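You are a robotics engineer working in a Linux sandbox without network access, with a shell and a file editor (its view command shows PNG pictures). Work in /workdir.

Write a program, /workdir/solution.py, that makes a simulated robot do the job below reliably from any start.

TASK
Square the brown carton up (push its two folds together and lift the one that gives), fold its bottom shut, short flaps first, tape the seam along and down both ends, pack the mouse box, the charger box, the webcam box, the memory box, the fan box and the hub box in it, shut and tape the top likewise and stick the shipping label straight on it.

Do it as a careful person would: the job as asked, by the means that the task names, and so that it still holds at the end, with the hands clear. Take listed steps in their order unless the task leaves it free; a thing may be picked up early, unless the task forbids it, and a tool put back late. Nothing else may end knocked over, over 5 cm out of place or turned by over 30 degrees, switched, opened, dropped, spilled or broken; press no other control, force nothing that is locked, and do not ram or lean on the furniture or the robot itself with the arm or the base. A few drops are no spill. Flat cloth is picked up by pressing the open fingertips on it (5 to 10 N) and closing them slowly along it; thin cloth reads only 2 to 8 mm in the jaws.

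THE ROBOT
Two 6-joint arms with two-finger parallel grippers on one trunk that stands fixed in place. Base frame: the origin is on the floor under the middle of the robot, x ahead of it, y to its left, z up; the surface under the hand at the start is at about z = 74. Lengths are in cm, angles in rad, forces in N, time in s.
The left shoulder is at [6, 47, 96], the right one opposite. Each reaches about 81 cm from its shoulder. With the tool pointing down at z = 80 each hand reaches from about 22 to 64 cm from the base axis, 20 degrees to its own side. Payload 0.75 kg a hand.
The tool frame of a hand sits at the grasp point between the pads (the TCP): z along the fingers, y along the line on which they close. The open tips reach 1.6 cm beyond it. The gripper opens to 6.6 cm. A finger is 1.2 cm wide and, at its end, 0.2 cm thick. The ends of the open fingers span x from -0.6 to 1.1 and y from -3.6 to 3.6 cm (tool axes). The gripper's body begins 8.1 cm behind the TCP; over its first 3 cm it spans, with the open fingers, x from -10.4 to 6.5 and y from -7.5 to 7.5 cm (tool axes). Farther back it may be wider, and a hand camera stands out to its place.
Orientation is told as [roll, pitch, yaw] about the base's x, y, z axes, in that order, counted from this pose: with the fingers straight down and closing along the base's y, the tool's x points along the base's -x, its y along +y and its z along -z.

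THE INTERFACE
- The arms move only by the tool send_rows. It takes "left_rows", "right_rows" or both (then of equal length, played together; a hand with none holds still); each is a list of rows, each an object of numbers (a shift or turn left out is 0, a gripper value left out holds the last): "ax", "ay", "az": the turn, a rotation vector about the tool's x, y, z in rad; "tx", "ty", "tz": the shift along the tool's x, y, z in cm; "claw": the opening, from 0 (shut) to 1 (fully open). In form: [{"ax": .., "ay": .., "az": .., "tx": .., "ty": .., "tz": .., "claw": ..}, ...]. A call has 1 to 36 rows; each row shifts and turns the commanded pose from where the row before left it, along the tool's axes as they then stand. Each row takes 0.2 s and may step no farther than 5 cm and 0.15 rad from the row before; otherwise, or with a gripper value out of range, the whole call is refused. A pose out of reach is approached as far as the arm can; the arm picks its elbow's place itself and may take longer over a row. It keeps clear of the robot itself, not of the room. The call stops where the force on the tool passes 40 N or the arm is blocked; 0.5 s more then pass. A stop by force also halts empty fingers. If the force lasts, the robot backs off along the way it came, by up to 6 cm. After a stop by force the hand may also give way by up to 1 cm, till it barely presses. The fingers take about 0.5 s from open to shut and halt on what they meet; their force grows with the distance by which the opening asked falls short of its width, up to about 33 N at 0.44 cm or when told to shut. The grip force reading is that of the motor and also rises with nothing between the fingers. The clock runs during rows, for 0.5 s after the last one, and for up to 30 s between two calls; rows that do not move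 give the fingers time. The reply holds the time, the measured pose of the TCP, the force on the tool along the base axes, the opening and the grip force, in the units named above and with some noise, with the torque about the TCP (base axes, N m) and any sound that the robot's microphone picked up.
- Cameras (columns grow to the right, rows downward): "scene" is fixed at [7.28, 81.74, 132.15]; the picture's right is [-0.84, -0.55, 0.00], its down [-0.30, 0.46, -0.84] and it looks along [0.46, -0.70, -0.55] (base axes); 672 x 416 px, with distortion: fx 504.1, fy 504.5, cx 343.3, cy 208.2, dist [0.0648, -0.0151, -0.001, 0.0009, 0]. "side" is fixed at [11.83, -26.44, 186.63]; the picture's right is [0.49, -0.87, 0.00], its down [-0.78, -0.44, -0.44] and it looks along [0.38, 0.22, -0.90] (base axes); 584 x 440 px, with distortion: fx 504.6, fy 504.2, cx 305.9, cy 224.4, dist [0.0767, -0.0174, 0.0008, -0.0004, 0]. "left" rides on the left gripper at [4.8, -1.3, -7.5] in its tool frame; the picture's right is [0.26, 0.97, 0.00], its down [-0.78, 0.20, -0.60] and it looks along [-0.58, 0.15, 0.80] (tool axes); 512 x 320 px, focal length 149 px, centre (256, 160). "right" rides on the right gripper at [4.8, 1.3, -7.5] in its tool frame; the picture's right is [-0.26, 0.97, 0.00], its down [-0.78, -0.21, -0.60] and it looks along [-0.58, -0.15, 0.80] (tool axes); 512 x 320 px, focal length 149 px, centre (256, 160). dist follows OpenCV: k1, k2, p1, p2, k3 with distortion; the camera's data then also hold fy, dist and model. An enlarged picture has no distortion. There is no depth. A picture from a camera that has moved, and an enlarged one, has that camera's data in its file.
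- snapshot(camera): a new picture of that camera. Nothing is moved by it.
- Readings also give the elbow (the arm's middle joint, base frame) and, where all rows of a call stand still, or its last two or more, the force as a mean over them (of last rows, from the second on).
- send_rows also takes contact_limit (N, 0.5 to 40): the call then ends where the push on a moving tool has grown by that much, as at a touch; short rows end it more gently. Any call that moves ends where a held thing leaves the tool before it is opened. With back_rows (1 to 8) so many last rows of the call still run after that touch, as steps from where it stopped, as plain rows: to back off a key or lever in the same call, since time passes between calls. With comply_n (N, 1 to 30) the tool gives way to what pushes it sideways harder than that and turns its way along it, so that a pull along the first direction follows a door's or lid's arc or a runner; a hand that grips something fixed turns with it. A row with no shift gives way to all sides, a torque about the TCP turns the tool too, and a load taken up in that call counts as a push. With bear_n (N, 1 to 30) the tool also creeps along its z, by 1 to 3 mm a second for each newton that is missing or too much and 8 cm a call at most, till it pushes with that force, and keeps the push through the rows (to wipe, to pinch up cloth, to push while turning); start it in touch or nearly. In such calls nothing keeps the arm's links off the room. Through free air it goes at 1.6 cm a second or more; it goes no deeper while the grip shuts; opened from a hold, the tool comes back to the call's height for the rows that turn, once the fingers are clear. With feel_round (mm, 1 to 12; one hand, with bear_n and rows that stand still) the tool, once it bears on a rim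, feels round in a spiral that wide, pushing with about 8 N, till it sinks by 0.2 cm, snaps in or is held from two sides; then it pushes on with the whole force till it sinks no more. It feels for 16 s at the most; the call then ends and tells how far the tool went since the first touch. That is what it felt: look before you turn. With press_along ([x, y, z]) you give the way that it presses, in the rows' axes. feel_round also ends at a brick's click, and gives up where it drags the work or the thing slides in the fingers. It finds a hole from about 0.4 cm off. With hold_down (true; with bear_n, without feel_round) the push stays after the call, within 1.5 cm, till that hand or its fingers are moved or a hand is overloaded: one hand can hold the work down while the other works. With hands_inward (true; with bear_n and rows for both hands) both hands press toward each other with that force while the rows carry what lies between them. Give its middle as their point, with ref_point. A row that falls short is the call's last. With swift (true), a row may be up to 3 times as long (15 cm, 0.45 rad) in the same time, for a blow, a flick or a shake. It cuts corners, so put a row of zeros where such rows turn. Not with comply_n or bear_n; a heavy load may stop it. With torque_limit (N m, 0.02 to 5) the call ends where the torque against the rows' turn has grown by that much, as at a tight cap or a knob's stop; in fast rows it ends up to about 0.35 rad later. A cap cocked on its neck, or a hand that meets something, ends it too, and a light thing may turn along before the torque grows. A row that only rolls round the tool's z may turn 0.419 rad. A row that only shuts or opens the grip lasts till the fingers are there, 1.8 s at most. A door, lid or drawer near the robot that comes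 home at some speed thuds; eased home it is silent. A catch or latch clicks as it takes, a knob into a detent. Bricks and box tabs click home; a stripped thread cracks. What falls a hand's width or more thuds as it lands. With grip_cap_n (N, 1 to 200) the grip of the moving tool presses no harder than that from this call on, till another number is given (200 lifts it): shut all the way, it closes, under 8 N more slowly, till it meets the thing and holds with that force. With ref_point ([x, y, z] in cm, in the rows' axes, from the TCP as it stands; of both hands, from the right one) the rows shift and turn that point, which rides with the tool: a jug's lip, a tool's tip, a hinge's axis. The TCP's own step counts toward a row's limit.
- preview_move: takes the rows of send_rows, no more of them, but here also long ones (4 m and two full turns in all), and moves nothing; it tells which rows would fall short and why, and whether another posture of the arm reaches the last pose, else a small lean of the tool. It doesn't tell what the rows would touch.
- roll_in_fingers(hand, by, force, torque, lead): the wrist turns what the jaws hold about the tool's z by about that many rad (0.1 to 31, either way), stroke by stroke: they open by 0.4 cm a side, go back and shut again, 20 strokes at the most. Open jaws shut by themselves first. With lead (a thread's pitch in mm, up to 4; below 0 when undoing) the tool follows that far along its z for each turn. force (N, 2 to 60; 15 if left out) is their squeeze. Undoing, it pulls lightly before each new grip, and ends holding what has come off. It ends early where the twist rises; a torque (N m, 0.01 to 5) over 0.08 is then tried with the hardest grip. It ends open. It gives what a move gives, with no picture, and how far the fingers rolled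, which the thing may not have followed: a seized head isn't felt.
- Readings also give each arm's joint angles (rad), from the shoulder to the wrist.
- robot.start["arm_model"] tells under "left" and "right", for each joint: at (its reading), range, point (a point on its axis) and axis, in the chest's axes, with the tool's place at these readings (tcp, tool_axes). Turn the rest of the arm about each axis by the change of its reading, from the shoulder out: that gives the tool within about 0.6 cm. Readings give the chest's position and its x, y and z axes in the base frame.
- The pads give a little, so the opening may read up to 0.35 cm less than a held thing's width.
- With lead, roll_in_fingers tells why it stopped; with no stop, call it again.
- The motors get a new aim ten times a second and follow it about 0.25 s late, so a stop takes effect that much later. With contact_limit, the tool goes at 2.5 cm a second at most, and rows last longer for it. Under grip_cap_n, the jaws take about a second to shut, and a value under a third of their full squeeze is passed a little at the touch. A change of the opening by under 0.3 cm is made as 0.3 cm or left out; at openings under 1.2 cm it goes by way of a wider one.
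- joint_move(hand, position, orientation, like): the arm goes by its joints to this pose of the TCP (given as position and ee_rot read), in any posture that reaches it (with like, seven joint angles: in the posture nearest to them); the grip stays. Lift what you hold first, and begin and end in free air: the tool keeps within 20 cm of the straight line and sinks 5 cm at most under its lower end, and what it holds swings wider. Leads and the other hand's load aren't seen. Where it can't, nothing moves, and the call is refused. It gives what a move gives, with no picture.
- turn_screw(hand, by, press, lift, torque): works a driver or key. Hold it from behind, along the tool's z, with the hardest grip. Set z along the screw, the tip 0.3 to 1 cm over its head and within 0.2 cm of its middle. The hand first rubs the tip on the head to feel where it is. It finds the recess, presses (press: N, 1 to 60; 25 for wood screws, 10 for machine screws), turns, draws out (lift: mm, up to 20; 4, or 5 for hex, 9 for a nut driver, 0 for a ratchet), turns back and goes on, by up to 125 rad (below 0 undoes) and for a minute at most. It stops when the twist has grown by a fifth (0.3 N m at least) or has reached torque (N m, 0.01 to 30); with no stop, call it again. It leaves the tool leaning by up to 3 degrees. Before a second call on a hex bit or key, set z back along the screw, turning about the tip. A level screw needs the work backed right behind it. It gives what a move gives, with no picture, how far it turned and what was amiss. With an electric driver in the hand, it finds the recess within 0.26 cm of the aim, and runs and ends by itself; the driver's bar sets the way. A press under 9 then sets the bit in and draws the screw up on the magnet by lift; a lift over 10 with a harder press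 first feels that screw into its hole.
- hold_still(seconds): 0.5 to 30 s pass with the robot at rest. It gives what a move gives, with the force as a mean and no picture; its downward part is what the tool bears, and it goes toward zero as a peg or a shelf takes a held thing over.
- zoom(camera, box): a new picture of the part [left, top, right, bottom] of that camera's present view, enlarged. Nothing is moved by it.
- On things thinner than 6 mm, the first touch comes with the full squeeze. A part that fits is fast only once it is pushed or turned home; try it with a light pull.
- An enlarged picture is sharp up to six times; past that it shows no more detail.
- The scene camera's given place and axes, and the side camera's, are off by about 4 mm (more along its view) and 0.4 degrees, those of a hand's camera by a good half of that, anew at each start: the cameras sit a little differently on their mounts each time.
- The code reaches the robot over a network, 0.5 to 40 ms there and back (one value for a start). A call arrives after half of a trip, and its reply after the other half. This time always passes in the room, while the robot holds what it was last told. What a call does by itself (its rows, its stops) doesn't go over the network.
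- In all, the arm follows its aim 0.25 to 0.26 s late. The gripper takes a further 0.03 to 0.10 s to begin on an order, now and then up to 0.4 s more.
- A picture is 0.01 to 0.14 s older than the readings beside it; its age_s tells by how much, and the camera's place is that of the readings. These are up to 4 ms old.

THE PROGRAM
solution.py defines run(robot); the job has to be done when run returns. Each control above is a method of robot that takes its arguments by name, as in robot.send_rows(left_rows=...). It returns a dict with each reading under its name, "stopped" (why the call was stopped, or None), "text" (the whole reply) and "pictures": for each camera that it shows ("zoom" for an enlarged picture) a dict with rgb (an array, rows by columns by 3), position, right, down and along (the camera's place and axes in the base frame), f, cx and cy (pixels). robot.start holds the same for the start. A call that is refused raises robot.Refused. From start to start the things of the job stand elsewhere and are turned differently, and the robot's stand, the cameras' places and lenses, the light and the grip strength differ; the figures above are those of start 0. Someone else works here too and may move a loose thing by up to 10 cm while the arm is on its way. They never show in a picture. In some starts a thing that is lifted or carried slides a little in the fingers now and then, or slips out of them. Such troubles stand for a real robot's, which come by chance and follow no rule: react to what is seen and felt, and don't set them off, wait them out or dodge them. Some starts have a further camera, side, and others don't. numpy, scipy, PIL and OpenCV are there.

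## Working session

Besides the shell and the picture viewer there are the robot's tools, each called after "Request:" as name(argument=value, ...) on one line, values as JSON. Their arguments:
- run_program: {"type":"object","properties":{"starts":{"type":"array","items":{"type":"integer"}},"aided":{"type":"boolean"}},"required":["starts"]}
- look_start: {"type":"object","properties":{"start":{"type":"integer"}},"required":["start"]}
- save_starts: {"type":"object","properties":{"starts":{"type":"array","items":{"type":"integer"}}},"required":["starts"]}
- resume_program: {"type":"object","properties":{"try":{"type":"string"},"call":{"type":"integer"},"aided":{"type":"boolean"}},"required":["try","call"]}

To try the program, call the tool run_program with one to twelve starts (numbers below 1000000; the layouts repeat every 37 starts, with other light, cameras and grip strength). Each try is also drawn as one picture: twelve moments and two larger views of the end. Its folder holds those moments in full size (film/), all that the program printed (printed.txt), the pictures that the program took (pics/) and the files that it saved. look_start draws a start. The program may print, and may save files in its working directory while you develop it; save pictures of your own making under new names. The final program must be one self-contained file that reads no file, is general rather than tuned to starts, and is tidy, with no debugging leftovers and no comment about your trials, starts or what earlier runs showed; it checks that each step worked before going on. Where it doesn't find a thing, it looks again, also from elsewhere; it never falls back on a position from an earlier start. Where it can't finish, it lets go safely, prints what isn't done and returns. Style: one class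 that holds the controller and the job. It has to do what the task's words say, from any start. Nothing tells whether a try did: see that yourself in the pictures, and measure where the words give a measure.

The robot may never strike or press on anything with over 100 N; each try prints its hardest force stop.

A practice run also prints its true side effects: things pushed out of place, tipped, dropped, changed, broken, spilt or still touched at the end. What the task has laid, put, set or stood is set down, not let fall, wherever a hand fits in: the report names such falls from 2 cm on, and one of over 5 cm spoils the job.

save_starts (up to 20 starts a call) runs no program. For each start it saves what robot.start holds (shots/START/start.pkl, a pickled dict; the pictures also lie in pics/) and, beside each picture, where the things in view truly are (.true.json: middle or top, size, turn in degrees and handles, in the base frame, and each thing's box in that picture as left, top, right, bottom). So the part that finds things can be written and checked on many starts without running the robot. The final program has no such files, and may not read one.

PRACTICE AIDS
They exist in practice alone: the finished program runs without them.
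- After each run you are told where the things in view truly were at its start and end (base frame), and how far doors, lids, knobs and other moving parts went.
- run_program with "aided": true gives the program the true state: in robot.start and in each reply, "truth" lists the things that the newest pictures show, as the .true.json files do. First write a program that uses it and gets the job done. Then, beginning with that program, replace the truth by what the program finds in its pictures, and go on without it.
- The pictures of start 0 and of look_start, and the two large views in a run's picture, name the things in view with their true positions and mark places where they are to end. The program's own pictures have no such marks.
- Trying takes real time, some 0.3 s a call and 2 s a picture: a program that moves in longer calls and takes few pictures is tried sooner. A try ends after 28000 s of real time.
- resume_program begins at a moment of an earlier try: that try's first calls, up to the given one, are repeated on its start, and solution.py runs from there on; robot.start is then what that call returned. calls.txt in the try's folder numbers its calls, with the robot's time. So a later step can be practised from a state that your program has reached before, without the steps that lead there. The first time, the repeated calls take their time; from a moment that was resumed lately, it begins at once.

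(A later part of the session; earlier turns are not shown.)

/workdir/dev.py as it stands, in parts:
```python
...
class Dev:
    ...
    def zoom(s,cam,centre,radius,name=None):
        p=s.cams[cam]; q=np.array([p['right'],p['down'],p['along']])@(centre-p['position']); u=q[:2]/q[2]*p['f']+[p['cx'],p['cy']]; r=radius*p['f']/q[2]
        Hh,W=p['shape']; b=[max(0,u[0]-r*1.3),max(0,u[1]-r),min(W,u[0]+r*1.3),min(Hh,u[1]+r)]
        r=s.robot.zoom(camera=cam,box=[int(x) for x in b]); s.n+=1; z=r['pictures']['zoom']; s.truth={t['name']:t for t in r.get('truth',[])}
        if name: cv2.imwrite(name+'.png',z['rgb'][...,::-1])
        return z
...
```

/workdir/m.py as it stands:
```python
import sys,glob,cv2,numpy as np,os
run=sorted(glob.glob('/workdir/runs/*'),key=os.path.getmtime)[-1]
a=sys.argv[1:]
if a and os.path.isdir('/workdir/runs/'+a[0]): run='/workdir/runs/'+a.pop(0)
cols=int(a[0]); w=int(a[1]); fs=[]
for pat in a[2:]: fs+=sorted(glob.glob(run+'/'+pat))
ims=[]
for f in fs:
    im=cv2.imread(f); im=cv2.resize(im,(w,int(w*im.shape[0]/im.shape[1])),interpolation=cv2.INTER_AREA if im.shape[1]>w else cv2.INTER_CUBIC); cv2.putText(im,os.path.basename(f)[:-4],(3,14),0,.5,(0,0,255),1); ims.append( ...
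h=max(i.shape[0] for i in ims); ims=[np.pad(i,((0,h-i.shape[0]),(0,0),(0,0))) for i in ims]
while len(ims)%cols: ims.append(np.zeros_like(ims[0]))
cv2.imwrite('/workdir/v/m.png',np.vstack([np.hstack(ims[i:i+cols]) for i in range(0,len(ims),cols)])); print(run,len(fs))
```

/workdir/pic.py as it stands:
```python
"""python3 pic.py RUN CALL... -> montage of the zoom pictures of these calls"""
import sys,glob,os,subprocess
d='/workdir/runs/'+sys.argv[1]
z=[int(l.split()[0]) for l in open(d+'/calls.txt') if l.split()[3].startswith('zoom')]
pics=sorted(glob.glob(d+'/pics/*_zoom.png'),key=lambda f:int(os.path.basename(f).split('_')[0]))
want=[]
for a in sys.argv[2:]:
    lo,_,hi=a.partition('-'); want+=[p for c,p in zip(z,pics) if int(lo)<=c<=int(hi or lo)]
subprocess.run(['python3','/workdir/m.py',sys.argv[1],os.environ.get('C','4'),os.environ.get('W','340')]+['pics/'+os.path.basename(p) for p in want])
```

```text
truly, at the start (base frame, cm): brown carton middle [43.0, 13.0, 74.2], turned -90.0 degrees; mouse box middle [36.3, 51.5, 75.9], turned 82.0 degrees; brown carton inside top [38.5, 13.0, 82.3], turned -90.0 degrees; charger box middle [33.3, 34.2, 75.7], turned -180.0 degrees; webcam box middle [63.3, 13.4, 76.3], turned 50.0 degrees; memory box middle [54.4, 48.2, 75.0], turned 23.0 degrees; fan box middle [57.9, 30.4, 75.2], turned -148.0 degrees; hub box middle [66.3, 43.0, 75.2], turned 111.0 degrees; shipping label middle [53.5, -37.5, 81.5], turned -90.0 degrees; brown carton back bottom flap middle [33.9, -3.0, 75.1], turned to 0.0 degrees (shut 90.0, open 0.0); brown carton left wall middle [43.0, 16.0, 74.8], turned to 2.0 degrees (shut 90.0, open 0.0); brown carton left bottom flap middle [34.3, 16.0, 74.8], turned to 0.0 degrees (shut 90.0, open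 0.0); brown carton left top flap middle [51.7, 16.0, 74.8], turned to 0.0 degrees (shut 90.0, open 0.0); brown carton back wall middle [43.0, -3.0, 75.1], turned to 178.0 degrees (shut 90.0, open 0.0); brown carton front bottom flap middle [33.9, 13.0, 74.2], turned to 0.0 degrees (shut 90.0, open 0.0); brown carton front top flap middle [52.1, 13.0, 74.2], turned to 0.0 degrees (shut 90.0, open 0.0)
truly, at the end (base frame, cm): brown carton middle [33.6, 3.3, 74.2], turned -88.0 degrees; mouse box middle [36.3, 51.5, 75.9], turned 82.0 degrees; brown carton inside top [29.1, 3.2, 82.3], turned -88.0 degrees; charger box middle [53.1, 58.4, 75.7], turned 120.0 degrees; webcam box middle [32.2, 64.5, 76.3], turned 150.0 degrees; memory box middle [54.4, 48.2, 75.0], turned 23.0 degrees; fan box middle [39.7, 59.9, 75.2], turned 179.0 degrees; hub box middle [66.3, 43.0, 75.2], turned 111.0 degrees; shipping label middle [53.5, -37.5, 81.5], turned -90.0 degrees; label feeder middle [56.1, -37.5, 77.7], turned -90.0 degrees
truly, parts that move: brown carton back bottom flap turns from 90 (shut) to 0 (open) degrees: 0 at the start, -28.6 to 1.8 on the way, -9 at the end; brown carton left wall turns from 90 (shut) to 0 (open) degrees: 2 at the start, 2 to 92.3 on the way, 73.8 at the end; brown carton left bottom flap turns from 90 (shut) to 0 (open) degrees: 0 at the start, 0 to 2.3 on the way, 0.6 at the end; brown carton left top flap turns from 90 (shut) to 0 (open) degrees: 0 at the start, 0 to 0 on the way, -0 at the end; brown carton back wall turns from 90 (shut) to 0 (open) degrees: 178 at the start, 45 to 178 on the way, 106.2 at the end; brown carton front bottom flap turns from 90 (shut) to 0 (open) degrees: 0 at the start, -1.1 to 0.6 on the way, 0.6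 at the end; brown carton front top flap turns from 90 (shut) to 0 (open) degrees: 0 at the start, 0 to 0.7 on the way, 0.7 at the end; brown carton back top flap turns from 90 (shut) to 0 (open) degrees: 0 at the start, 0 to 0.2 on the way, 0.2 at the end
Trouble: the arm stopped short (out of reach)
Trouble: the arm stopped short (out of reach)
Trouble: the arm stopped short (out of reach)
Trouble: the arm stopped short (out of reach)
Trouble: the arm stopped short (out of reach)
Trouble: the arm stopped short (out of reach)
Not done: fold the short bottom flaps; turn its seam to the tape gun; shut and tape the bottom; turn the carton over; spread its long flaps; pack the hub box; pack the fan box; pack the memory box; pack the webcam box; pack the mouse box; pack the charger box; fold the short top flaps; push the carton to the tape gun; shut and tape the top; peel the label off; lay it on the carton; press it down; take the hands away

start 532: the program ran to its end; ended at 1234 s after 858 calls; force stops 0; side effects: none; picture: runs/151_start532/film.png
truly, at the start (base frame, cm): brown carton middle [47.0, 4.5, 74.2], turned -83.0 degrees; mouse box middle [38.3, 47.8, 75.9], turned 64.0 degrees; brown carton inside top [42.6, 4.0, 82.3], turned -83.0 degrees; charger box middle [60.6, 35.9, 75.7], turned -113.0 degrees; webcam box middle [56.9, 26.3, 76.3], turned -121.0 degrees; memory box middle [46.3, 36.6, 75.0], turned 88.0 degrees; fan box middle [43.7, 20.8, 75.2], turned -85.0 degrees; hub box middle [35.7, 27.0, 75.2], turned -25.0 degrees; shipping label middle [59.3, -50.2, 81.5], turned -117.0 degrees; brown carton front bottom flap middle [37.9, 3.4, 74.2], turned to 0.0 degrees (shut 90.0, open 0.0); brown carton back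 bottom flap middle [39.8, -12.4, 75.1], turned to 0.0 degrees (shut 90.0, open 0.0); brown carton left bottom flap middle [38.0, 6.5, 74.8], turned to 0.0 degrees (shut 90.0, open 0.0); brown carton right bottom flap middle [40.5, -15.4, 74.5], turned to -0.0 degrees (shut 90.0, open 0.0); brown carton back wall middle [48.8, -11.4, 75.1], turned to 178.0 degrees (shut 90.0, open 0.0); brown carton left wall middle [46.7, 7.5, 74.8], turned to 2.0 degrees (shut 90.0, open 0.0); brown carton left top flap middle [55.4, 8.5, 74.8], turned to 0.0 degrees (shut 90.0, open 0.0)
truly, at the end (base frame, cm): brown carton middle [37.5, -14.0, 79.2], turned 179.0 degrees; mouse box middle [37.5, -8.9, 76.2], turned 179.0 degrees; brown carton inside top [37.6, -5.8, 74.8], turned 179.0 degrees; charger box middle [37.5, -8.3, 79.8], turned 0.0 degrees; webcam box middle [38.1, -0.5, 77.0], turned -93.0 degrees; memory box middle [31.3, -7.4, 75.7], turned 178.0 degrees; fan box middle [44.6, -9.7, 75.9], turned -1.0 degrees; hub box middle [43.9, -2.5, 75.9], turned -1.0 degrees; shipping label middle [37.9, -10.0, 84.5], turned -92.0 degrees; red tape gun middle [43.4, -31.2, 76.9], turned -6.0 degrees; label feeder middle [61.6, -51.4, 77.7], turned -117.0 degrees
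truly, parts that move: brown carton front bottom flap turns from 90 (shut) to 0 (open) degrees: 0 at the start, -0.9 to 90.3 on the way, 90 at the end; brown carton back bottom flap turns from 90 (shut) to 0 (open) degrees: 0 at the start, -3.4 to 90.3 on the way, 90 at the end; brown carton left bottom flap turns from 90 (shut) to 0 (open) degrees: 0 at the start, 0 to 142 on the way, 89.7 at the end; brown carton right bottom flap turns from 90 (shut) to 0 (open) degrees: -0 at the start, -0 to 141.9 on the way, 89.7 at the end; brown carton back wall turns from 90 (shut) to 0 (open) degrees: 178 at the start, 45 to 178 on the way, 89.5 at the end; brown carton left wall turns from 90 (shut) to 0 (open) degrees: 2 at the start, 2 to 99.5 on the way, 90.5 at the end; brown carton left top flap turns from 90 (shut) to 0 (open) degrees: 0 at the start, 0 to 145.2 on the way, 89.9 at the end; brown carton front top flap turns from 90 (shut) to 0 (open) degrees: 0 at the start, -152.5 to 90.3 on the way, 90.2 at the end

start 533: the program ran to its end; ended at 1364 s after 959 calls; force stops 0; side effects: none; picture: runs/151_start533/film.png
truly, at the start (base frame, cm): mouse box middle [32.5, 26.8, 75.9], turned 0.0 degrees; brown carton inside top [41.9, 5.9, 82.3], turned -119.0 degrees; charger box middle [49.2, 41.5, 75.7], turned 121.0 degrees; webcam box middle [62.8, 17.0, 76.3], turned -119.0 degrees; memory box middle [62.8, 28.3, 75.0], turned -22.0 degrees; fan box middle [52.7, 23.8, 75.2], turned 63.0 degrees; hub box middle [72.4, 21.7, 75.2], turned -163.0 degrees; shipping label middle [55.5, -49.7, 81.5], turned -103.0 degrees; brown carton back bottom flap middle [30.1, -5.8, 75.1], turned to 0.0 degrees (shut 90.0, open 0.0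); brown carton back wall middle [38.1, -10.2, 75.1], turned to 178.0 degrees (shut 90.0, open 0.0); brown carton right bottom flap middle [29.0, -8.7, 74.5], turned to -0.0 degrees (shut 90.0, open 0.0); brown carton right wall middle [36.6, -12.9, 74.5], turned to 2.0 degrees (shut 90.0, open 0.0); brown carton back top flap middle [46.1, -14.6, 75.1], turned to 0.0 degrees (shut 90.0, open 0.0); brown carton right top flap middle [44.3, -17.1, 74.5], turned to -0.0 degrees (shut 90.0, open 0.0); brown carton left bottom flap middle [39.6, 10.6, 74.8], turned to 0.0 degrees (shut 90.0, open 0.0); brown carton front bottom flap middle [37.8, 8.2, 74.2], turned to 0.0 degrees (shut 90.0, open 0.0)
truly, at the end (base frame, cm): brown carton middle [37.8, -12.4, 79.2], turned 179.0 degrees; mouse box middle [38.0, -7.4, 76.2], turned 178.0 degrees; brown carton inside top [38.0, -4.2, 74.8], turned 179.0 degrees; charger box middle [38.1, -6.8, 79.8], turned 179.0 degrees; webcam box middle [38.7, 1.1, 77.0], turned 87.0 degrees; memory box middle [31.6, -5.4, 75.7], turned 177.0 degrees; fan box middle [44.6, -8.5, 75.9], turned 176.0 degrees; hub box middle [44.1, -1.2, 75.9], turned 180.0 degrees; shipping label middle [38.5, -8.1, 84.5], turned -91.0 degrees; label feeder middle [58.0, -50.2, 77.7], turned -103.0 degrees; red tape gun middle [47.1, -28.3, 76.9], turned 2.0 degrees
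truly, parts that move: brown carton back bottom flap turns from 90 (shut) to 0 (open) degrees: 0 at the start, -3 to 90.3 on the way, 90 at the end; brown carton back wall turns from 90 (shut) to 0 (open) degrees: 178 at the start, 45 to 178 on the way, 88.5 at the end; brown carton right bottom flap turns from 90 (shut) to 0 (open) degrees: -0 at the start, -0 to 142 on the way, 89.7 at the end; brown carton right wall turns from 90 (shut) to 0 (open) degrees: 2 at the start, 2 to 135 on the way, 91.5 at the end; brown carton back top flap turns from 90 (shut) to 0 (open) degrees: 0 at the start, -150.9 to 90.3 on the way, 90.1 at the end; brown carton right top flap turns from 90 (shut) to 0 (open) degrees: -0 at the start, -0 to 145.6 on the way, 89.9 at the end; brown carton left bottom flap turns from 90 (shut) to 0 (open) degrees: 0 at the start, 0 to 142.3 on the way, 89.7 at the end; brown carton front bottom flap turns from 90 (shut) to 0 (open) degrees: 0 at the start, -1.2 to 90.3 on the way, 90 at the end
Trouble: the arm stopped short (stopped in row 6 (left hand): the held thing left the tool; the commanded pose is now the measured one)

start 534: the program ran to its end; ended at 1089 s after 768 calls; force stops 0; side effects: parcel gun is still touched; picture: runs/151_start534/film.png
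truly, at the start (base frame, cm): brown carton middle [43.0, 13.0, 74.2], turned -90.0 degrees; mouse box middle [56.6, 30.5, 75.9], turned -157.0 degrees; brown carton inside top [38.5, 13.0, 82.3], turned -90.0 degrees; charger box middle [33.8, 48.8, 75.7], turned 165.0 degrees; webcam box middle [44.8, 39.6, 76.3], turned 3.0 degrees; memory box middle [50.3, 49.8, 75.0], turned -117.0 degrees; fan box middle [36.1, 37.4, 75.2], turned -172.0 degrees; hub box middle [61.4, 16.2, 75.2], turned 112.0 degrees; shipping label middle [53.5, -37.5, 81.5], turned -90.0 degrees; brown carton back bottom flap middle [33.9, -3.0, 75.1], turned to 0.0 degrees (shut 90.0, open 0.0); brown carton front bottom flap middle [33.9, 13.0, 74.2], turned to 0.0 degrees (shut 90.0, open 0.0); brown carton left bottom flap middle [34.3, 16.0, 74.8], turned to 0.0 degrees (shut 90.0, open 0.0); brown carton back wall middle [43.0, -3.0, 75.1], turned to 178.0 degrees (shut 90.0, open 0.0); brown carton left wall middle [43.0, 16.0, 74.8], turned to 2.0 degrees (shut 90.0, open 0.0); brown carton back top flap middle [52.1, -3.0, 75.1], turned to 0.0 degrees (shut 90.0, open 0.0); brown carton front top flap middle [52.1, 13.0, 74.2], turned to 0.0 degrees (shut 90.0, open 0.0)
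truly, at the end (base frame, cm): brown carton middle [38.0, -12.8, 79.2], turned 178.0 degrees; mouse box middle [37.9, -6.5, 76.2], turned -2.0 degrees; brown carton inside top [38.2, -4.7, 74.8], turned 178.0 degrees; charger box middle [38.1, -7.2, 79.8], turned 178.0 degrees; webcam box middle [38.7, 0.8, 76.8], turned -92.0 degrees; memory box middle [31.9, -5.8, 75.7], turned -1.0 degrees; fan box middle [45.0, -8.6, 75.9], turned -91.0 degrees; hub box middle [44.1, -1.5, 75.9], turned 176.0 degrees; shipping label middle [53.5, -37.5, 81.5], turned -90.0 degrees; red tape gun middle [37.1, -21.9, 88.0], turned -12.0 degrees; brown carton front top flap middle [38.0, -10.8, 87.8], turned to 30.4 degrees (shut 90.0, open 0.0); brown carton right top flap middle [31.1, -4.5, 84.1], turned to 87.4 degrees (shut 90.0, open 0.0); brown carton left top flap middle [45.3, -4.8, 84.0], turned to 88.8 degrees (shut 90.0, open 0.0); brown carton front bottom flap middle [38.1, -8.8, 74.2], turned to 90.0 degrees (shut 90.0, open 0.0); brown carton right wall middle [27.0, -4.3, 79.2], turned to 90.4 degrees (shut 90.0, open 0.0); brown carton back top flap middle [38.5, 1.6, 87.9], turned to 27.9 degrees (shut 90.0, open 0.0)
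truly, parts that move: brown carton back bottom flap turns from 90 (shut) to 0 (open) degrees: 0 at the start, -3.4 to 90.3 on the way, 90 at the end; brown carton front bottom flap turns from 90 (shut) to 0 (open) degrees: 0 at the start, -1.6 to 90.3 on the way, 90 at the end; brown carton left bottom flap turns from 90 (shut) to 0 (open) degrees: 0 at the start, 0 to 142.9 on the way, 89.7 at the end; brown carton back wall turns from 90 (shut) to 0 (open) degrees: 178 at the start, 45 to 178 on the way, 89.6 at the end; brown carton left wall turns from 90 (shut) to 0 (open) degrees: 2 at the start, 2 to 100.4 on the way, 90.4 at the end; brown carton back top flap turns from 90 (shut) to 0 (open) degrees: 0 at the start, -152 to 90.3 on the way, 27.9 at the end; brown carton front top flap turns from 90 (shut) to 0 (open) degrees: 0 at the start, -151.2 to 90.3 on the way, 30.4 at the end; brown carton left top flap turns from 90 (shut) to 0 (open) degrees: 0 at the start, 0 to 146.1 on the way, 88.8 at the end
Trouble: the arm stopped short (stopped in row 3 (left hand): the held thing left the tool; the commanded pose is now the measured one)
Trouble: the tape gun has slid toward the fingertips
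Trouble: there is no way for the tape gun
Trouble: there is no way for the tape gun
Trouble: there is no way for the tape gun
Trouble: there is no way for the tape gun
Trouble: there is no way for the tape gun
Trouble: there is no way for the tape gun
Not done: shut and tape the top; peel the label off; lay it on the carton; press it down; take the hands away

start 535: the program ran to its end; ended at 1258 s after 885 calls; force stops 0; side effects: none; picture: runs/151_start535/film.png
truly, at the start (base frame, cm): brown carton middle [38.0, 1.4, 74.2], turned -70.0 degrees; mouse box middle [41.7, 23.3, 75.9], turned 121.0 degrees; brown carton inside top [33.8, -0.1, 82.3], turned -70.0 degrees; charger box middle [51.3, 36.1, 75.7], turned -39.0 degrees; webcam box middle [57.0, 5.4, 76.3], turned -175.0 degrees; memory box middle [59.5, 19.9, 75.0], turned -35.0 degrees; fan box middle [73.7, 27.9, 75.2], turned 95.0 degrees; hub box middle [61.5, 42.2, 75.2], turned -169.0 degrees; shipping label middle [57.7, -50.2, 81.5], turned -95.0 degrees; brown carton back bottom flap middle [34.8, -16.7, 75.1], turned to 0.0 degrees (shut 90.0, open 0.0); brown carton back wall middle [43.4, -13.6, 75.1], turned to 178.0 degrees (shut 90.0, open 0.0); brown carton front bottom flap middle [29.4, -1.6, 74.2], turned to 0.0 degrees (shut 90.0, open 0.0); brown carton left bottom flap middle [28.8, 1.3, 74.8], turned to 0.0 degrees (shut 90.0, open 0.0); brown carton left wall middle [37.0, 4.3, 74.8], turned to 2.0 degrees (shut 90.0, open 0.0); brown carton back top flap middle [52.0, -10.5, 75.1], turned to 0.0 degrees (shut 90.0, open 0.0); brown carton front top flap middle [46.6, 4.5, 74.2], turned to 0.0 degrees (shut 90.0, open 0.0)
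truly, at the end (base frame, cm): brown carton middle [37.4, -13.4, 79.2], turned 179.0 degrees; mouse box middle [37.5, -8.2, 76.2], turned 179.0 degrees; brown carton inside top [37.5, -5.3, 74.8], turned 179.0 degrees; charger box middle [37.5, -7.8, 79.8], turned -1.0 degrees; webcam box middle [38.1, 0.1, 77.0], turned 87.0 degrees; memory box middle [31.2, -6.8, 75.7], turned -1.0 degrees; fan box middle [44.1, -9.0, 75.9], turned -179.0 degrees; hub box middle [43.5, -2.3, 75.9], turned -2.0 degrees; shipping label middle [37.8, -9.2, 84.5], turned -90.0 degrees; red tape gun middle [44.3, -34.0, 76.9], turned 3.0 degrees; label feeder middle [60.3, -50.4, 77.7], turned -95.0 degrees
truly, parts that move: brown carton back bottom flap turns from 90 (shut) to 0 (open) degrees: 0 at the start, -3 to 90.3 on the way, 90 at the end; brown carton back wall turns from 90 (shut) to 0 (open) degrees: 178 at the start, 45 to 178 on the way, 89.6 at the end; brown carton front bottom flap turns from 90 (shut) to 0 (open) degrees: 0 at the start, -1.3 to 90.3 on the way, 90 at the end; brown carton left bottom flap turns from 90 (shut) to 0 (open) degrees: 0 at the start, -0.3 to 142.9 on the way, 89.7 at the end; brown carton left wall turns from 90 (shut) to 0 (open) degrees: 2 at the start, 2 to 107.7 on the way, 90.4 at the end; brown carton back top flap turns from 90 (shut) to 0 (open) degrees: 0 at the start, -151.1 to 90.3 on the way, 90.2 at the end; brown carton front top flap turns from 90 (shut) to 0 (open) degrees: 0 at the start, -151.4 to 90.3 on the way, 90.2 at the end; brown carton left top flap turns from 90 (shut) to 0 (open) degrees: 0 at the start, 0 to 145.7 on the way, 89.9 at the end
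Trouble: the arm stopped short (stopped in row 3 (left hand): the held thing left the tool; the commanded pose is now the measured one)
```

```bash
cd /workdir; for n in 530 531 534; do echo "== $n"; python3 - <<E
L=[l.split() for l in open('runs/151_start$n/calls.txt')]
m={'send_rows':'.','zoom':'z','hold_still':'h','joint_move':'j'}
s=''.join(m.get(l[3],'?') for l in L)
for i in range(0,len(s),100): print(i+1,s[i:i+100])
E
done; C=6 W=250 python3 pic.py 151_start531 170-235
```

```text
== 530
1 jj..zzzzzzhz.hz.hz.hz.hz.hz.j.hz.j.hz.hz.hz.hz.hz.hz.j.hz.j..zzz.zzz.............zzz.zzz.zzz........
101 ....zzz.zzz....zzz.............zzz.zzz....zzz............zzz..zzzz....zzzz..zzzz......h..zzzz.j.zzz.
201 ...h..zzzj..zzz.............zzz.zzz............h.zzz....zzz........h.zzz......zzz..zzzz...zzzz....zz
301 zz.zzz....zzz...zzz..zzzzz......zzz...zzz....zz...........zzz...zzz....zzz....zzzzz..z.z..z..zz..zzz
401 z................zzzz..zzzz.....h.zzzz..zzz.zzz....zzz.zzz...................zzz..zzz.zzz....zzz.zzz
501 ...................zzz..zzz...zzz....zzz.zzz.............................zzz....zz.zzz....zzz....zzz
601 .zzz...................zzz...zzz.zzz....zzz.zzz..................zzz....zzz..zzz.zzz....zzz.zzz.....
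701 ..............zzz..zzz.zzz....zzz.zzz.................zzz...zzzz.....h.zzzz..zzzz..........j.jzz..zz
801 z.....zzz....zzzz..........j.jzz..zzzz..........j.jzz.zzz.....zzz...zzzz..h.zzzz..zzzz.....h.zzzz...
901 ....zz.zzz..........zz.zzz.........zz.zzz..
== 531
1 jj..zzzzzzhz.hz.hz.hz.hz.hz.j.hz.j.hz.hz.hz.hz.hz.hz.j.hz.j..zzz.zzz............zzz.zzz.zzz.zzz.zzz.
101 zzz.zzz............zzz.zzz.zzz............zzz..zzzz....zzzz..zzzz.......h..zzzz.j.zzz....h..zzz.j..z
201 zz.......zzzzzz.zzzzzzhz.hz..hz.hz.hz.hz..hz.hz..zzz........j.jzz.zzz.........j.jzz.zzz........j.jzz
301 .zzz........j.jzz.zzz........j.jzz.zzz.........j.jzz
== 534
1 jj..zzzzzzhz.hz.hz.hz.hz.hz.j.hz.j.hz.hz.hz.hz.hz.hz.j.hz.j..zzz...zzz............zzz.zzz.zzz.......
101 .....zzz.zzz....zzz............zzz..zzzz....zzzz..zzzz........h..zzzz.j.zzz....h..zzzj..zzz.........
201 .zzz.zzz........h.zzz....zzz.......h.zzz......zzz..zzzz..zzzz....zzzz.zzz.zzz...zzz..zzzzz.......zzz
301 ...zzz....zz............zzz...zzz....zzz....zzzzz..z.z..z..zz..zzzz...............zzzz..zzzz...h.zzz
401 z..zzz....zzz.....zzz.zzz...................zzz..zzz.zzz....zzz.zzz...................zzz..zzz.zzz..
501 ..zzz.zzz...................zzz..zzz.zzzzzz.zzz.zzz....zzz.zzz.................zzz....zzz..zzz.zzz..
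601 .....z.jzz...jzz.zzz.zzz....zzz.zzz..................zzz..zzz.zzz....zzz.zzz..............zzz...zzzz
701 ...h.zzzz...zzz....zzz..zzzz...zzzz....zzzz.zzz.zzz...zzz...........
/workdir/runs/151_start531 29
```

View /workdir/v/m.png

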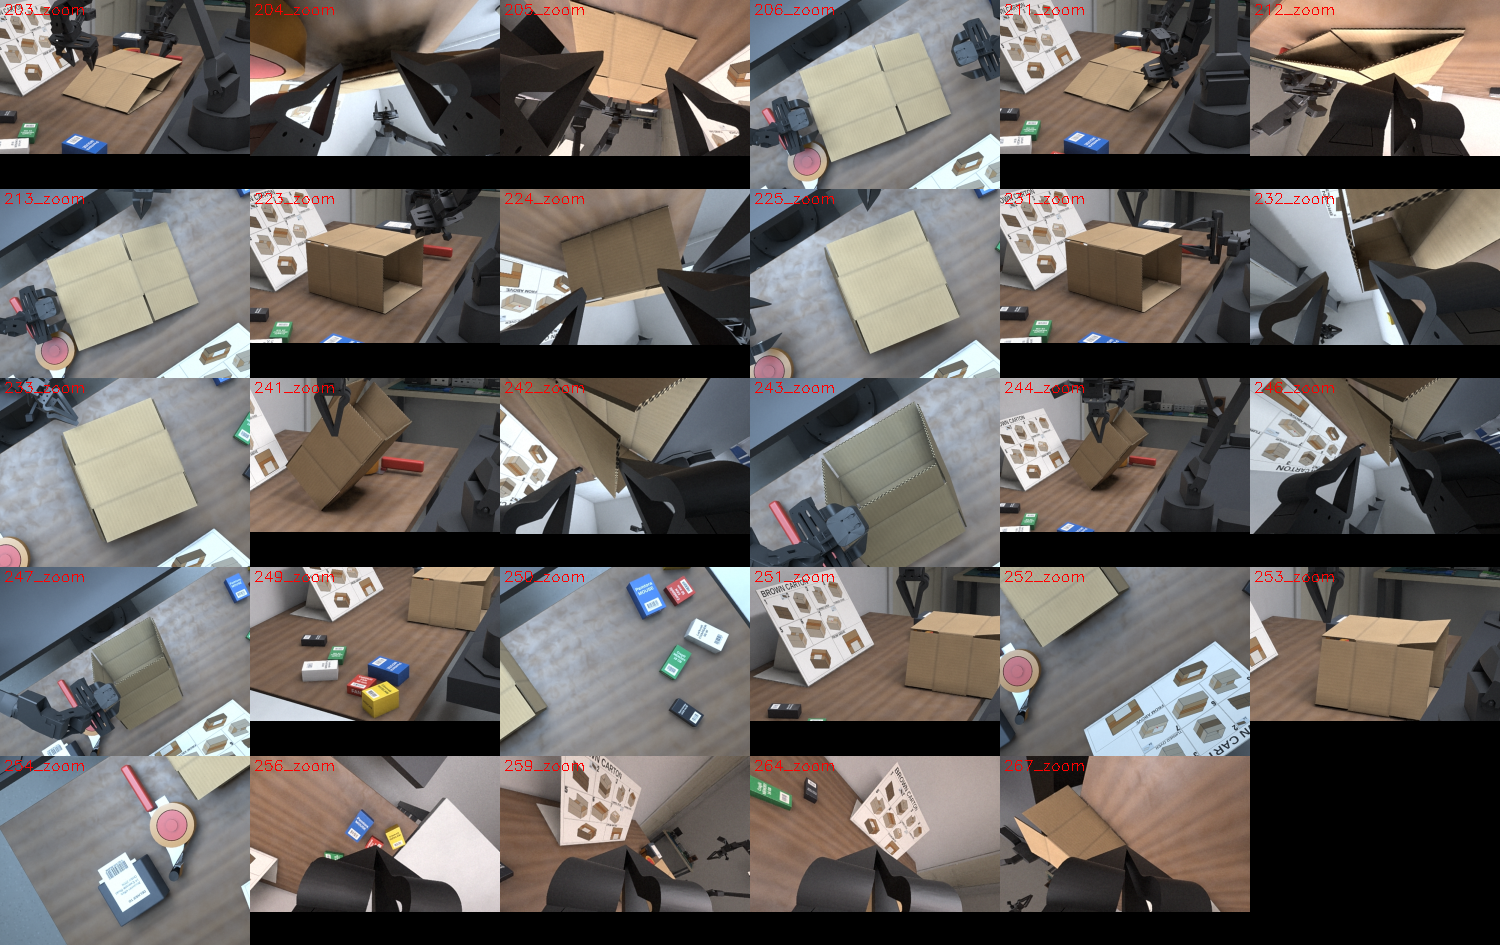

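View /workdir/runs/151_start531/film.png

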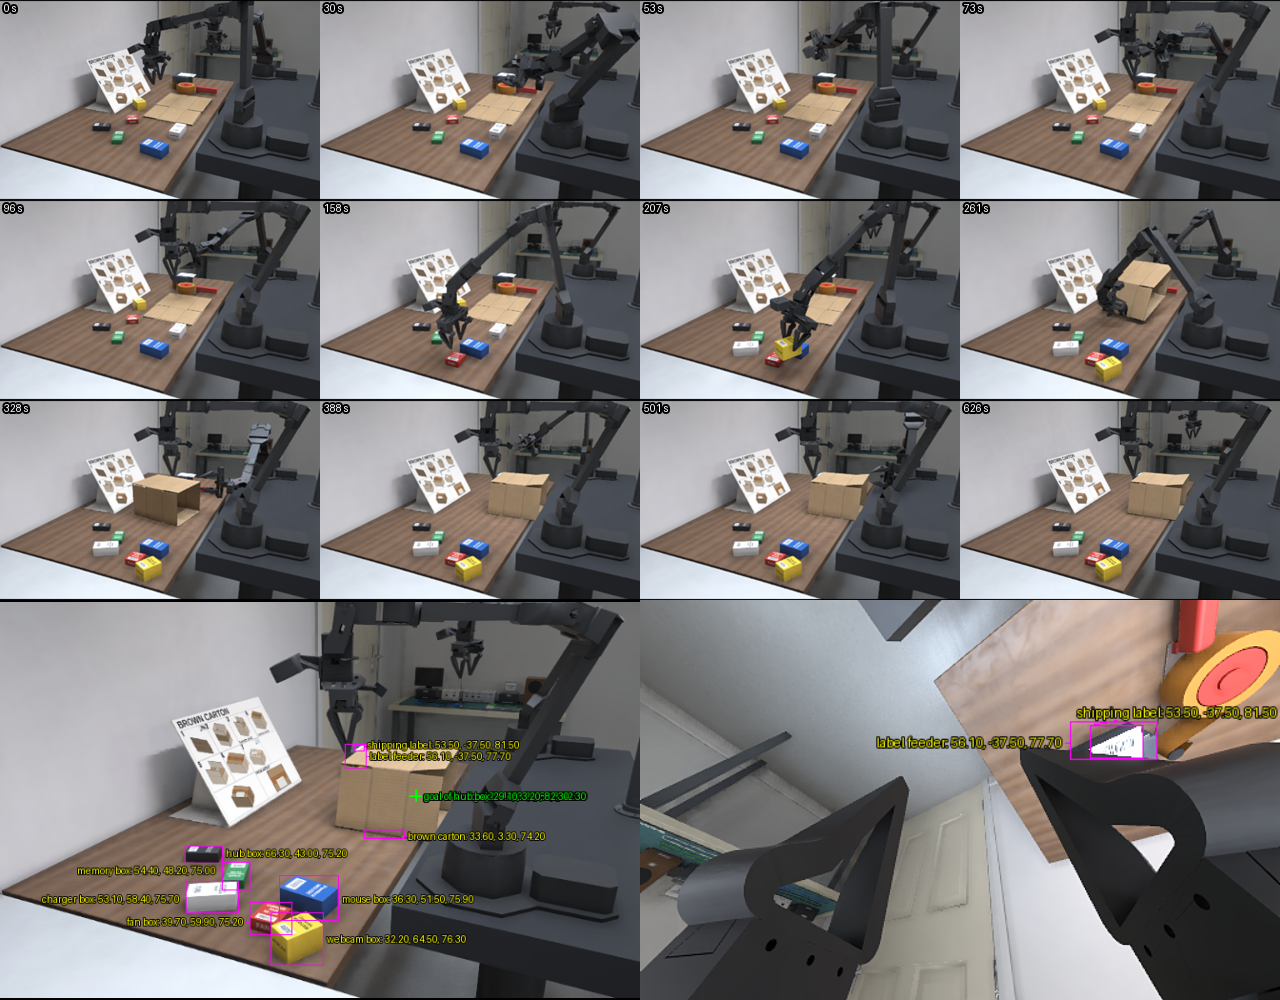

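```bash
cd /workdir && cat > solution.py <<'E'
def run(robot):
    s = robot.start
    print({k: v for k, v in s.items() if k.startswith('right') or k in ('stopped', 'text')})
    robot.zoom(camera='scene', box=[200, 60, 560, 300])
    robot.snapshot(camera='right')
    robot.snapshot(camera='side')
    r = robot.hold_still(seconds=1)
    print({k: v for k, v in r.items() if k.startswith('right')})
E
C=6 W=250 python3 pic.py 151_start530 448-590 && cp v/m.png v/m530.png; for d in runs/14[47]_* runs/151_*; do python3 - $d <<'E'
import sys,re
L=[l.split() for l in open(sys.argv[1]+'/calls.txt')]
m={'send_rows':'.','zoom':'z','hold_still':'h','joint_move':'j'}
s=''.join(m.get(l[3],'?') for l in L)
k=list(re.finditer(r'h\.\.zzz(?!z)([.j]+)zzz(\.+)',s))
print(sys.argv[1][5:],k[0].groups() if k else None, end='; ')
E
done
```

```text
/workdir/runs/151_start530 44
144_start500 ('j..', '..........'); 144_start501 ('.j..', '........'); 144_start502 ('.j..', '..........'); 144_start503 ('.j..', '.......'); 144_start504 ('.j..', '.......'); 144_start505 ('j..', '.......'); 144_start506 ('.j..', '..........'); 144_start507 ('.j..', '.......'); 144_start508 ('.j..', '.......'); 144_start509 ('j..', '........'); 144_start510 ('j..', '.......'); 144_start511 ('j..', '........'); 147_start512 ('.j..', '.......'); 147_start513 ('.j..', '.......'); 147_start514 ('.j..', '.............'); 147_start515 ('j..', '.......'); 147_start516 ('.j..', '........'); 147_start517 ('.j..', '.......'); 147_start518 ('.j..', '.........'); 147_start519 ('..', '.......'); 147_start520 ('.j..', '..........'); 147_start521 ('.j..', '.......'); 147_start522 ('.j..', '.......'); 147_start523 ('.j..', '.......'); 151_start524 ('.j..', '..........'); 151_start525 ('.j..', '..........'); 151_start526 ('..', '.............');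 151_start527 ('.j..', '..........'); 151_start528 ('.j..', '..........'); 151_start529 ('.j..', '..........'); 151_start530 ('j..', '.............'); 151_start531 ('.j..', '.......'); 151_start532 ('.j..', '.............'); 151_start533 ('.j..', '.............'); 151_start534 ('j..', '..........'); 151_start535 ('.j..', '...........'); 
```

Request:
resume_program(try="151_start531", call=207, aided=true)

```text
start 531: the program ran to its end; ended at 341 s after 4 calls; force stops 0; side effects: parcel back bottom is still touched; picture: runs/152_start531/film.png
truly, at the start (base frame, cm): brown carton middle [43.0, 13.0, 74.2], turned -90.0 degrees; mouse box middle [36.3, 51.5, 75.9], turned 82.0 degrees; brown carton inside top [38.5, 13.0, 82.3], turned -90.0 degrees; charger box middle [33.3, 34.2, 75.7], turned -180.0 degrees; webcam box middle [63.3, 13.4, 76.3], turned 50.0 degrees; memory box middle [54.4, 48.2, 75.0], turned 23.0 degrees; fan box middle [57.9, 30.4, 75.2], turned -148.0 degrees; hub box middle [66.3, 43.0, 75.2], turned 111.0 degrees; shipping label middle [53.5, -37.5, 81.5], turned -90.0 degrees; brown carton back bottom flap middle [33.9, -3.0, 75.1], turned to 0.0 degrees (shut 90.0, open 0.0); brown carton left wall middle [43.0, 16.0, 74.8], turned to 2.0 degrees (shut 90.0, open 0.0); brown carton left bottom flap middle [34.3, 16.0, 74.8], turned to 0.0 degrees (shut 90.0, open 0.0); brown carton left top flap middle [51.7, 16.0, 74.8], turned to 0.0 degrees (shut 90.0, open 0.0); brown carton back wall middle [43.0, -3.0, 75.1], turned to 178.0 degrees (shut 90.0, open 0.0); brown carton front bottom flap middle [33.9, 13.0, 74.2], turned to 0.0 degrees (shut 90.0, open 0.0); brown carton front top flap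 middle [52.1, 13.0, 74.2], turned to 0.0 degrees (shut 90.0, open 0.0)
truly, at the end (base frame, cm): brown carton middle [38.1, 3.8, 84.0], turned -93.0 degrees; mouse box middle [36.3, 51.5, 75.9], turned 82.0 degrees; brown carton inside top [42.1, 3.6, 92.5], turned -93.0 degrees; charger box middle [53.1, 58.4, 75.7], turned 120.0 degrees; webcam box middle [32.2, 64.5, 76.3], turned 150.0 degrees; memory box middle [54.4, 48.2, 75.0], turned 23.0 degrees; fan box middle [39.7, 59.9, 75.2], turned 179.0 degrees; hub box middle [66.3, 43.0, 75.2], turned 111.0 degrees; shipping label middle [53.5, -37.5, 81.5], turned -90.0 degrees; brown carton back bottom flap middle [47.2, -0.3, 101.5], turned to -27.2 degrees (shut 90.0, open 0.0); brown carton back wall middle [50.8, -0.5, 93.4], turned to 103.5 degrees (shut 90.0, open 0.0); brown carton right bottom flap middle [38.7, -9.2, 95.8], turned to 0.0 degrees (shut 90.0, open 0.0); brown carton right wall middle [43.8, -9.5, 88.7], turned to 76.5 degrees (shut 90.0, open 0.0); brown carton back top flap middle [56.2, -0.8, 86.0], turned to 0.0 degrees (shut 90.0, open 0.0); brown carton left bottom flap middle [40.0, 13.1, 95.8], turned to 0.6 degrees (shut 90.0, open 0.0); brown carton front bottom flap middle [32.8, 4.1, 91.4], turned to 0.0 degrees (shut 90.0, open 0.0)
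truly, parts that move: brown carton back bottom flap turns from 90 (shut) to 0 (open) degrees: 0 at the start, -28.6 to 1.8 on the way, -27.2 at the end; brown carton left wall turns from 90 (shut) to 0 (open) degrees: 2 at the start, 2 to 135 on the way, 76.5 at the end; brown carton left bottom flap turns from 90 (shut) to 0 (open) degrees: 0 at the start, 0 to 2.3 on the way, 0.6 at the end; brown carton left top flap turns from 90 (shut) to 0 (open) degrees: 0 at the start, 0 to 0 on the way, 0 at the end; brown carton back wall turns from 90 (shut) to 0 (open) degrees: 178 at the start, 45 to 178 on the way, 103.5 at the end; brown carton front bottom flap turns from 90 (shut) to 0 (open) degrees: 0 at the start, -1.1 to 0.3 on the way, 0 at the end; brown carton front top flap turns from 90 (shut) to 0 (open) degrees: 0 at the start, 0 to 8 on the way, 8 at the end; brown carton back top flap turns from 90 (shut) to 0 (open) degrees: 0 at the start, 0 to 0 on the way, 0 at the end
{'stopped': None, 'text': "t: 339.3\nleft_position: [28.51, 54.14, 107.02]\nleft_ee_rot: [0.004, -0.002, 0.307]\nleft_force: [2.4, 0.4, -0.6]\nleft_torque: [-0.02, -0.04, -0.05]\nleft_width: 0.0\nleft_finger_force: 22.5\nleft_joint angles: [-0.305, -0.407, 0.0, 1.941, -0.003, 1.606, 0.002]\nleft_elbow: [-0.1, 45.1, 125.91]\nright_position: [47.29, -5.31, 104.28]\nright_ee_rot: [-0.001, -0.663, 1.599]\nright_force: [9.6, 2.8, 19.5]\nright_torque: [-0.48, -0.55, -0.07]\nright_width: 0.31\nright_finger_force: 33.0\nright_joint angles: [0.616, 0.559, 0.0, 0.955, 0.564, 1.269, -1.054]\nright_elbow: [23.11, -34.9, 118.3]\nright joints allow a turn about the tool's z of: [4.014, -1.92]\nchest position: [-0.01, 0.02, 96.0]\nchest axes: [[1.0, 0.0, 0.0002], [0.0, 1.0, 0.0], [-0.0002, 0.0, 1.0]]",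 'right_position': [47.29, -5.31, 104.28], 'right_ee_rot': [-0.001, -0.663, 1.599], 'right_force': [9.6, 2.8, 19.5], 'right_torque': [-0.48, -0.55, -0.07], 'right_width': 0.31, 'right_finger_force': 33.0, 'right_joint angles': [0.616, 0.559, 0.0, 0.955, 0.564, 1.269, -1.054], 'right_elbow': [23.11, -34.9, 118.3], "right joints allow a turn about the tool's z of": [4.014, -1.92]}
{'right_position': [47.3, -5.31, 104.28], 'right_ee_rot': [-0.003, -0.665, 1.598], 'right_force': [8.0, 2.6, 20.0], 'right_mean force': [8.84, 2.08, 19.89], 'right_torque': [-0.35, -0.54, -0.03], 'right_width': 0.31, 'right_finger_force': 33.1, 'right_joint angles': [0.614, 0.559, 0.0, 0.956, 0.565, 1.267, -1.056], 'right_elbow': [23.11, -34.9, 118.3]}
```

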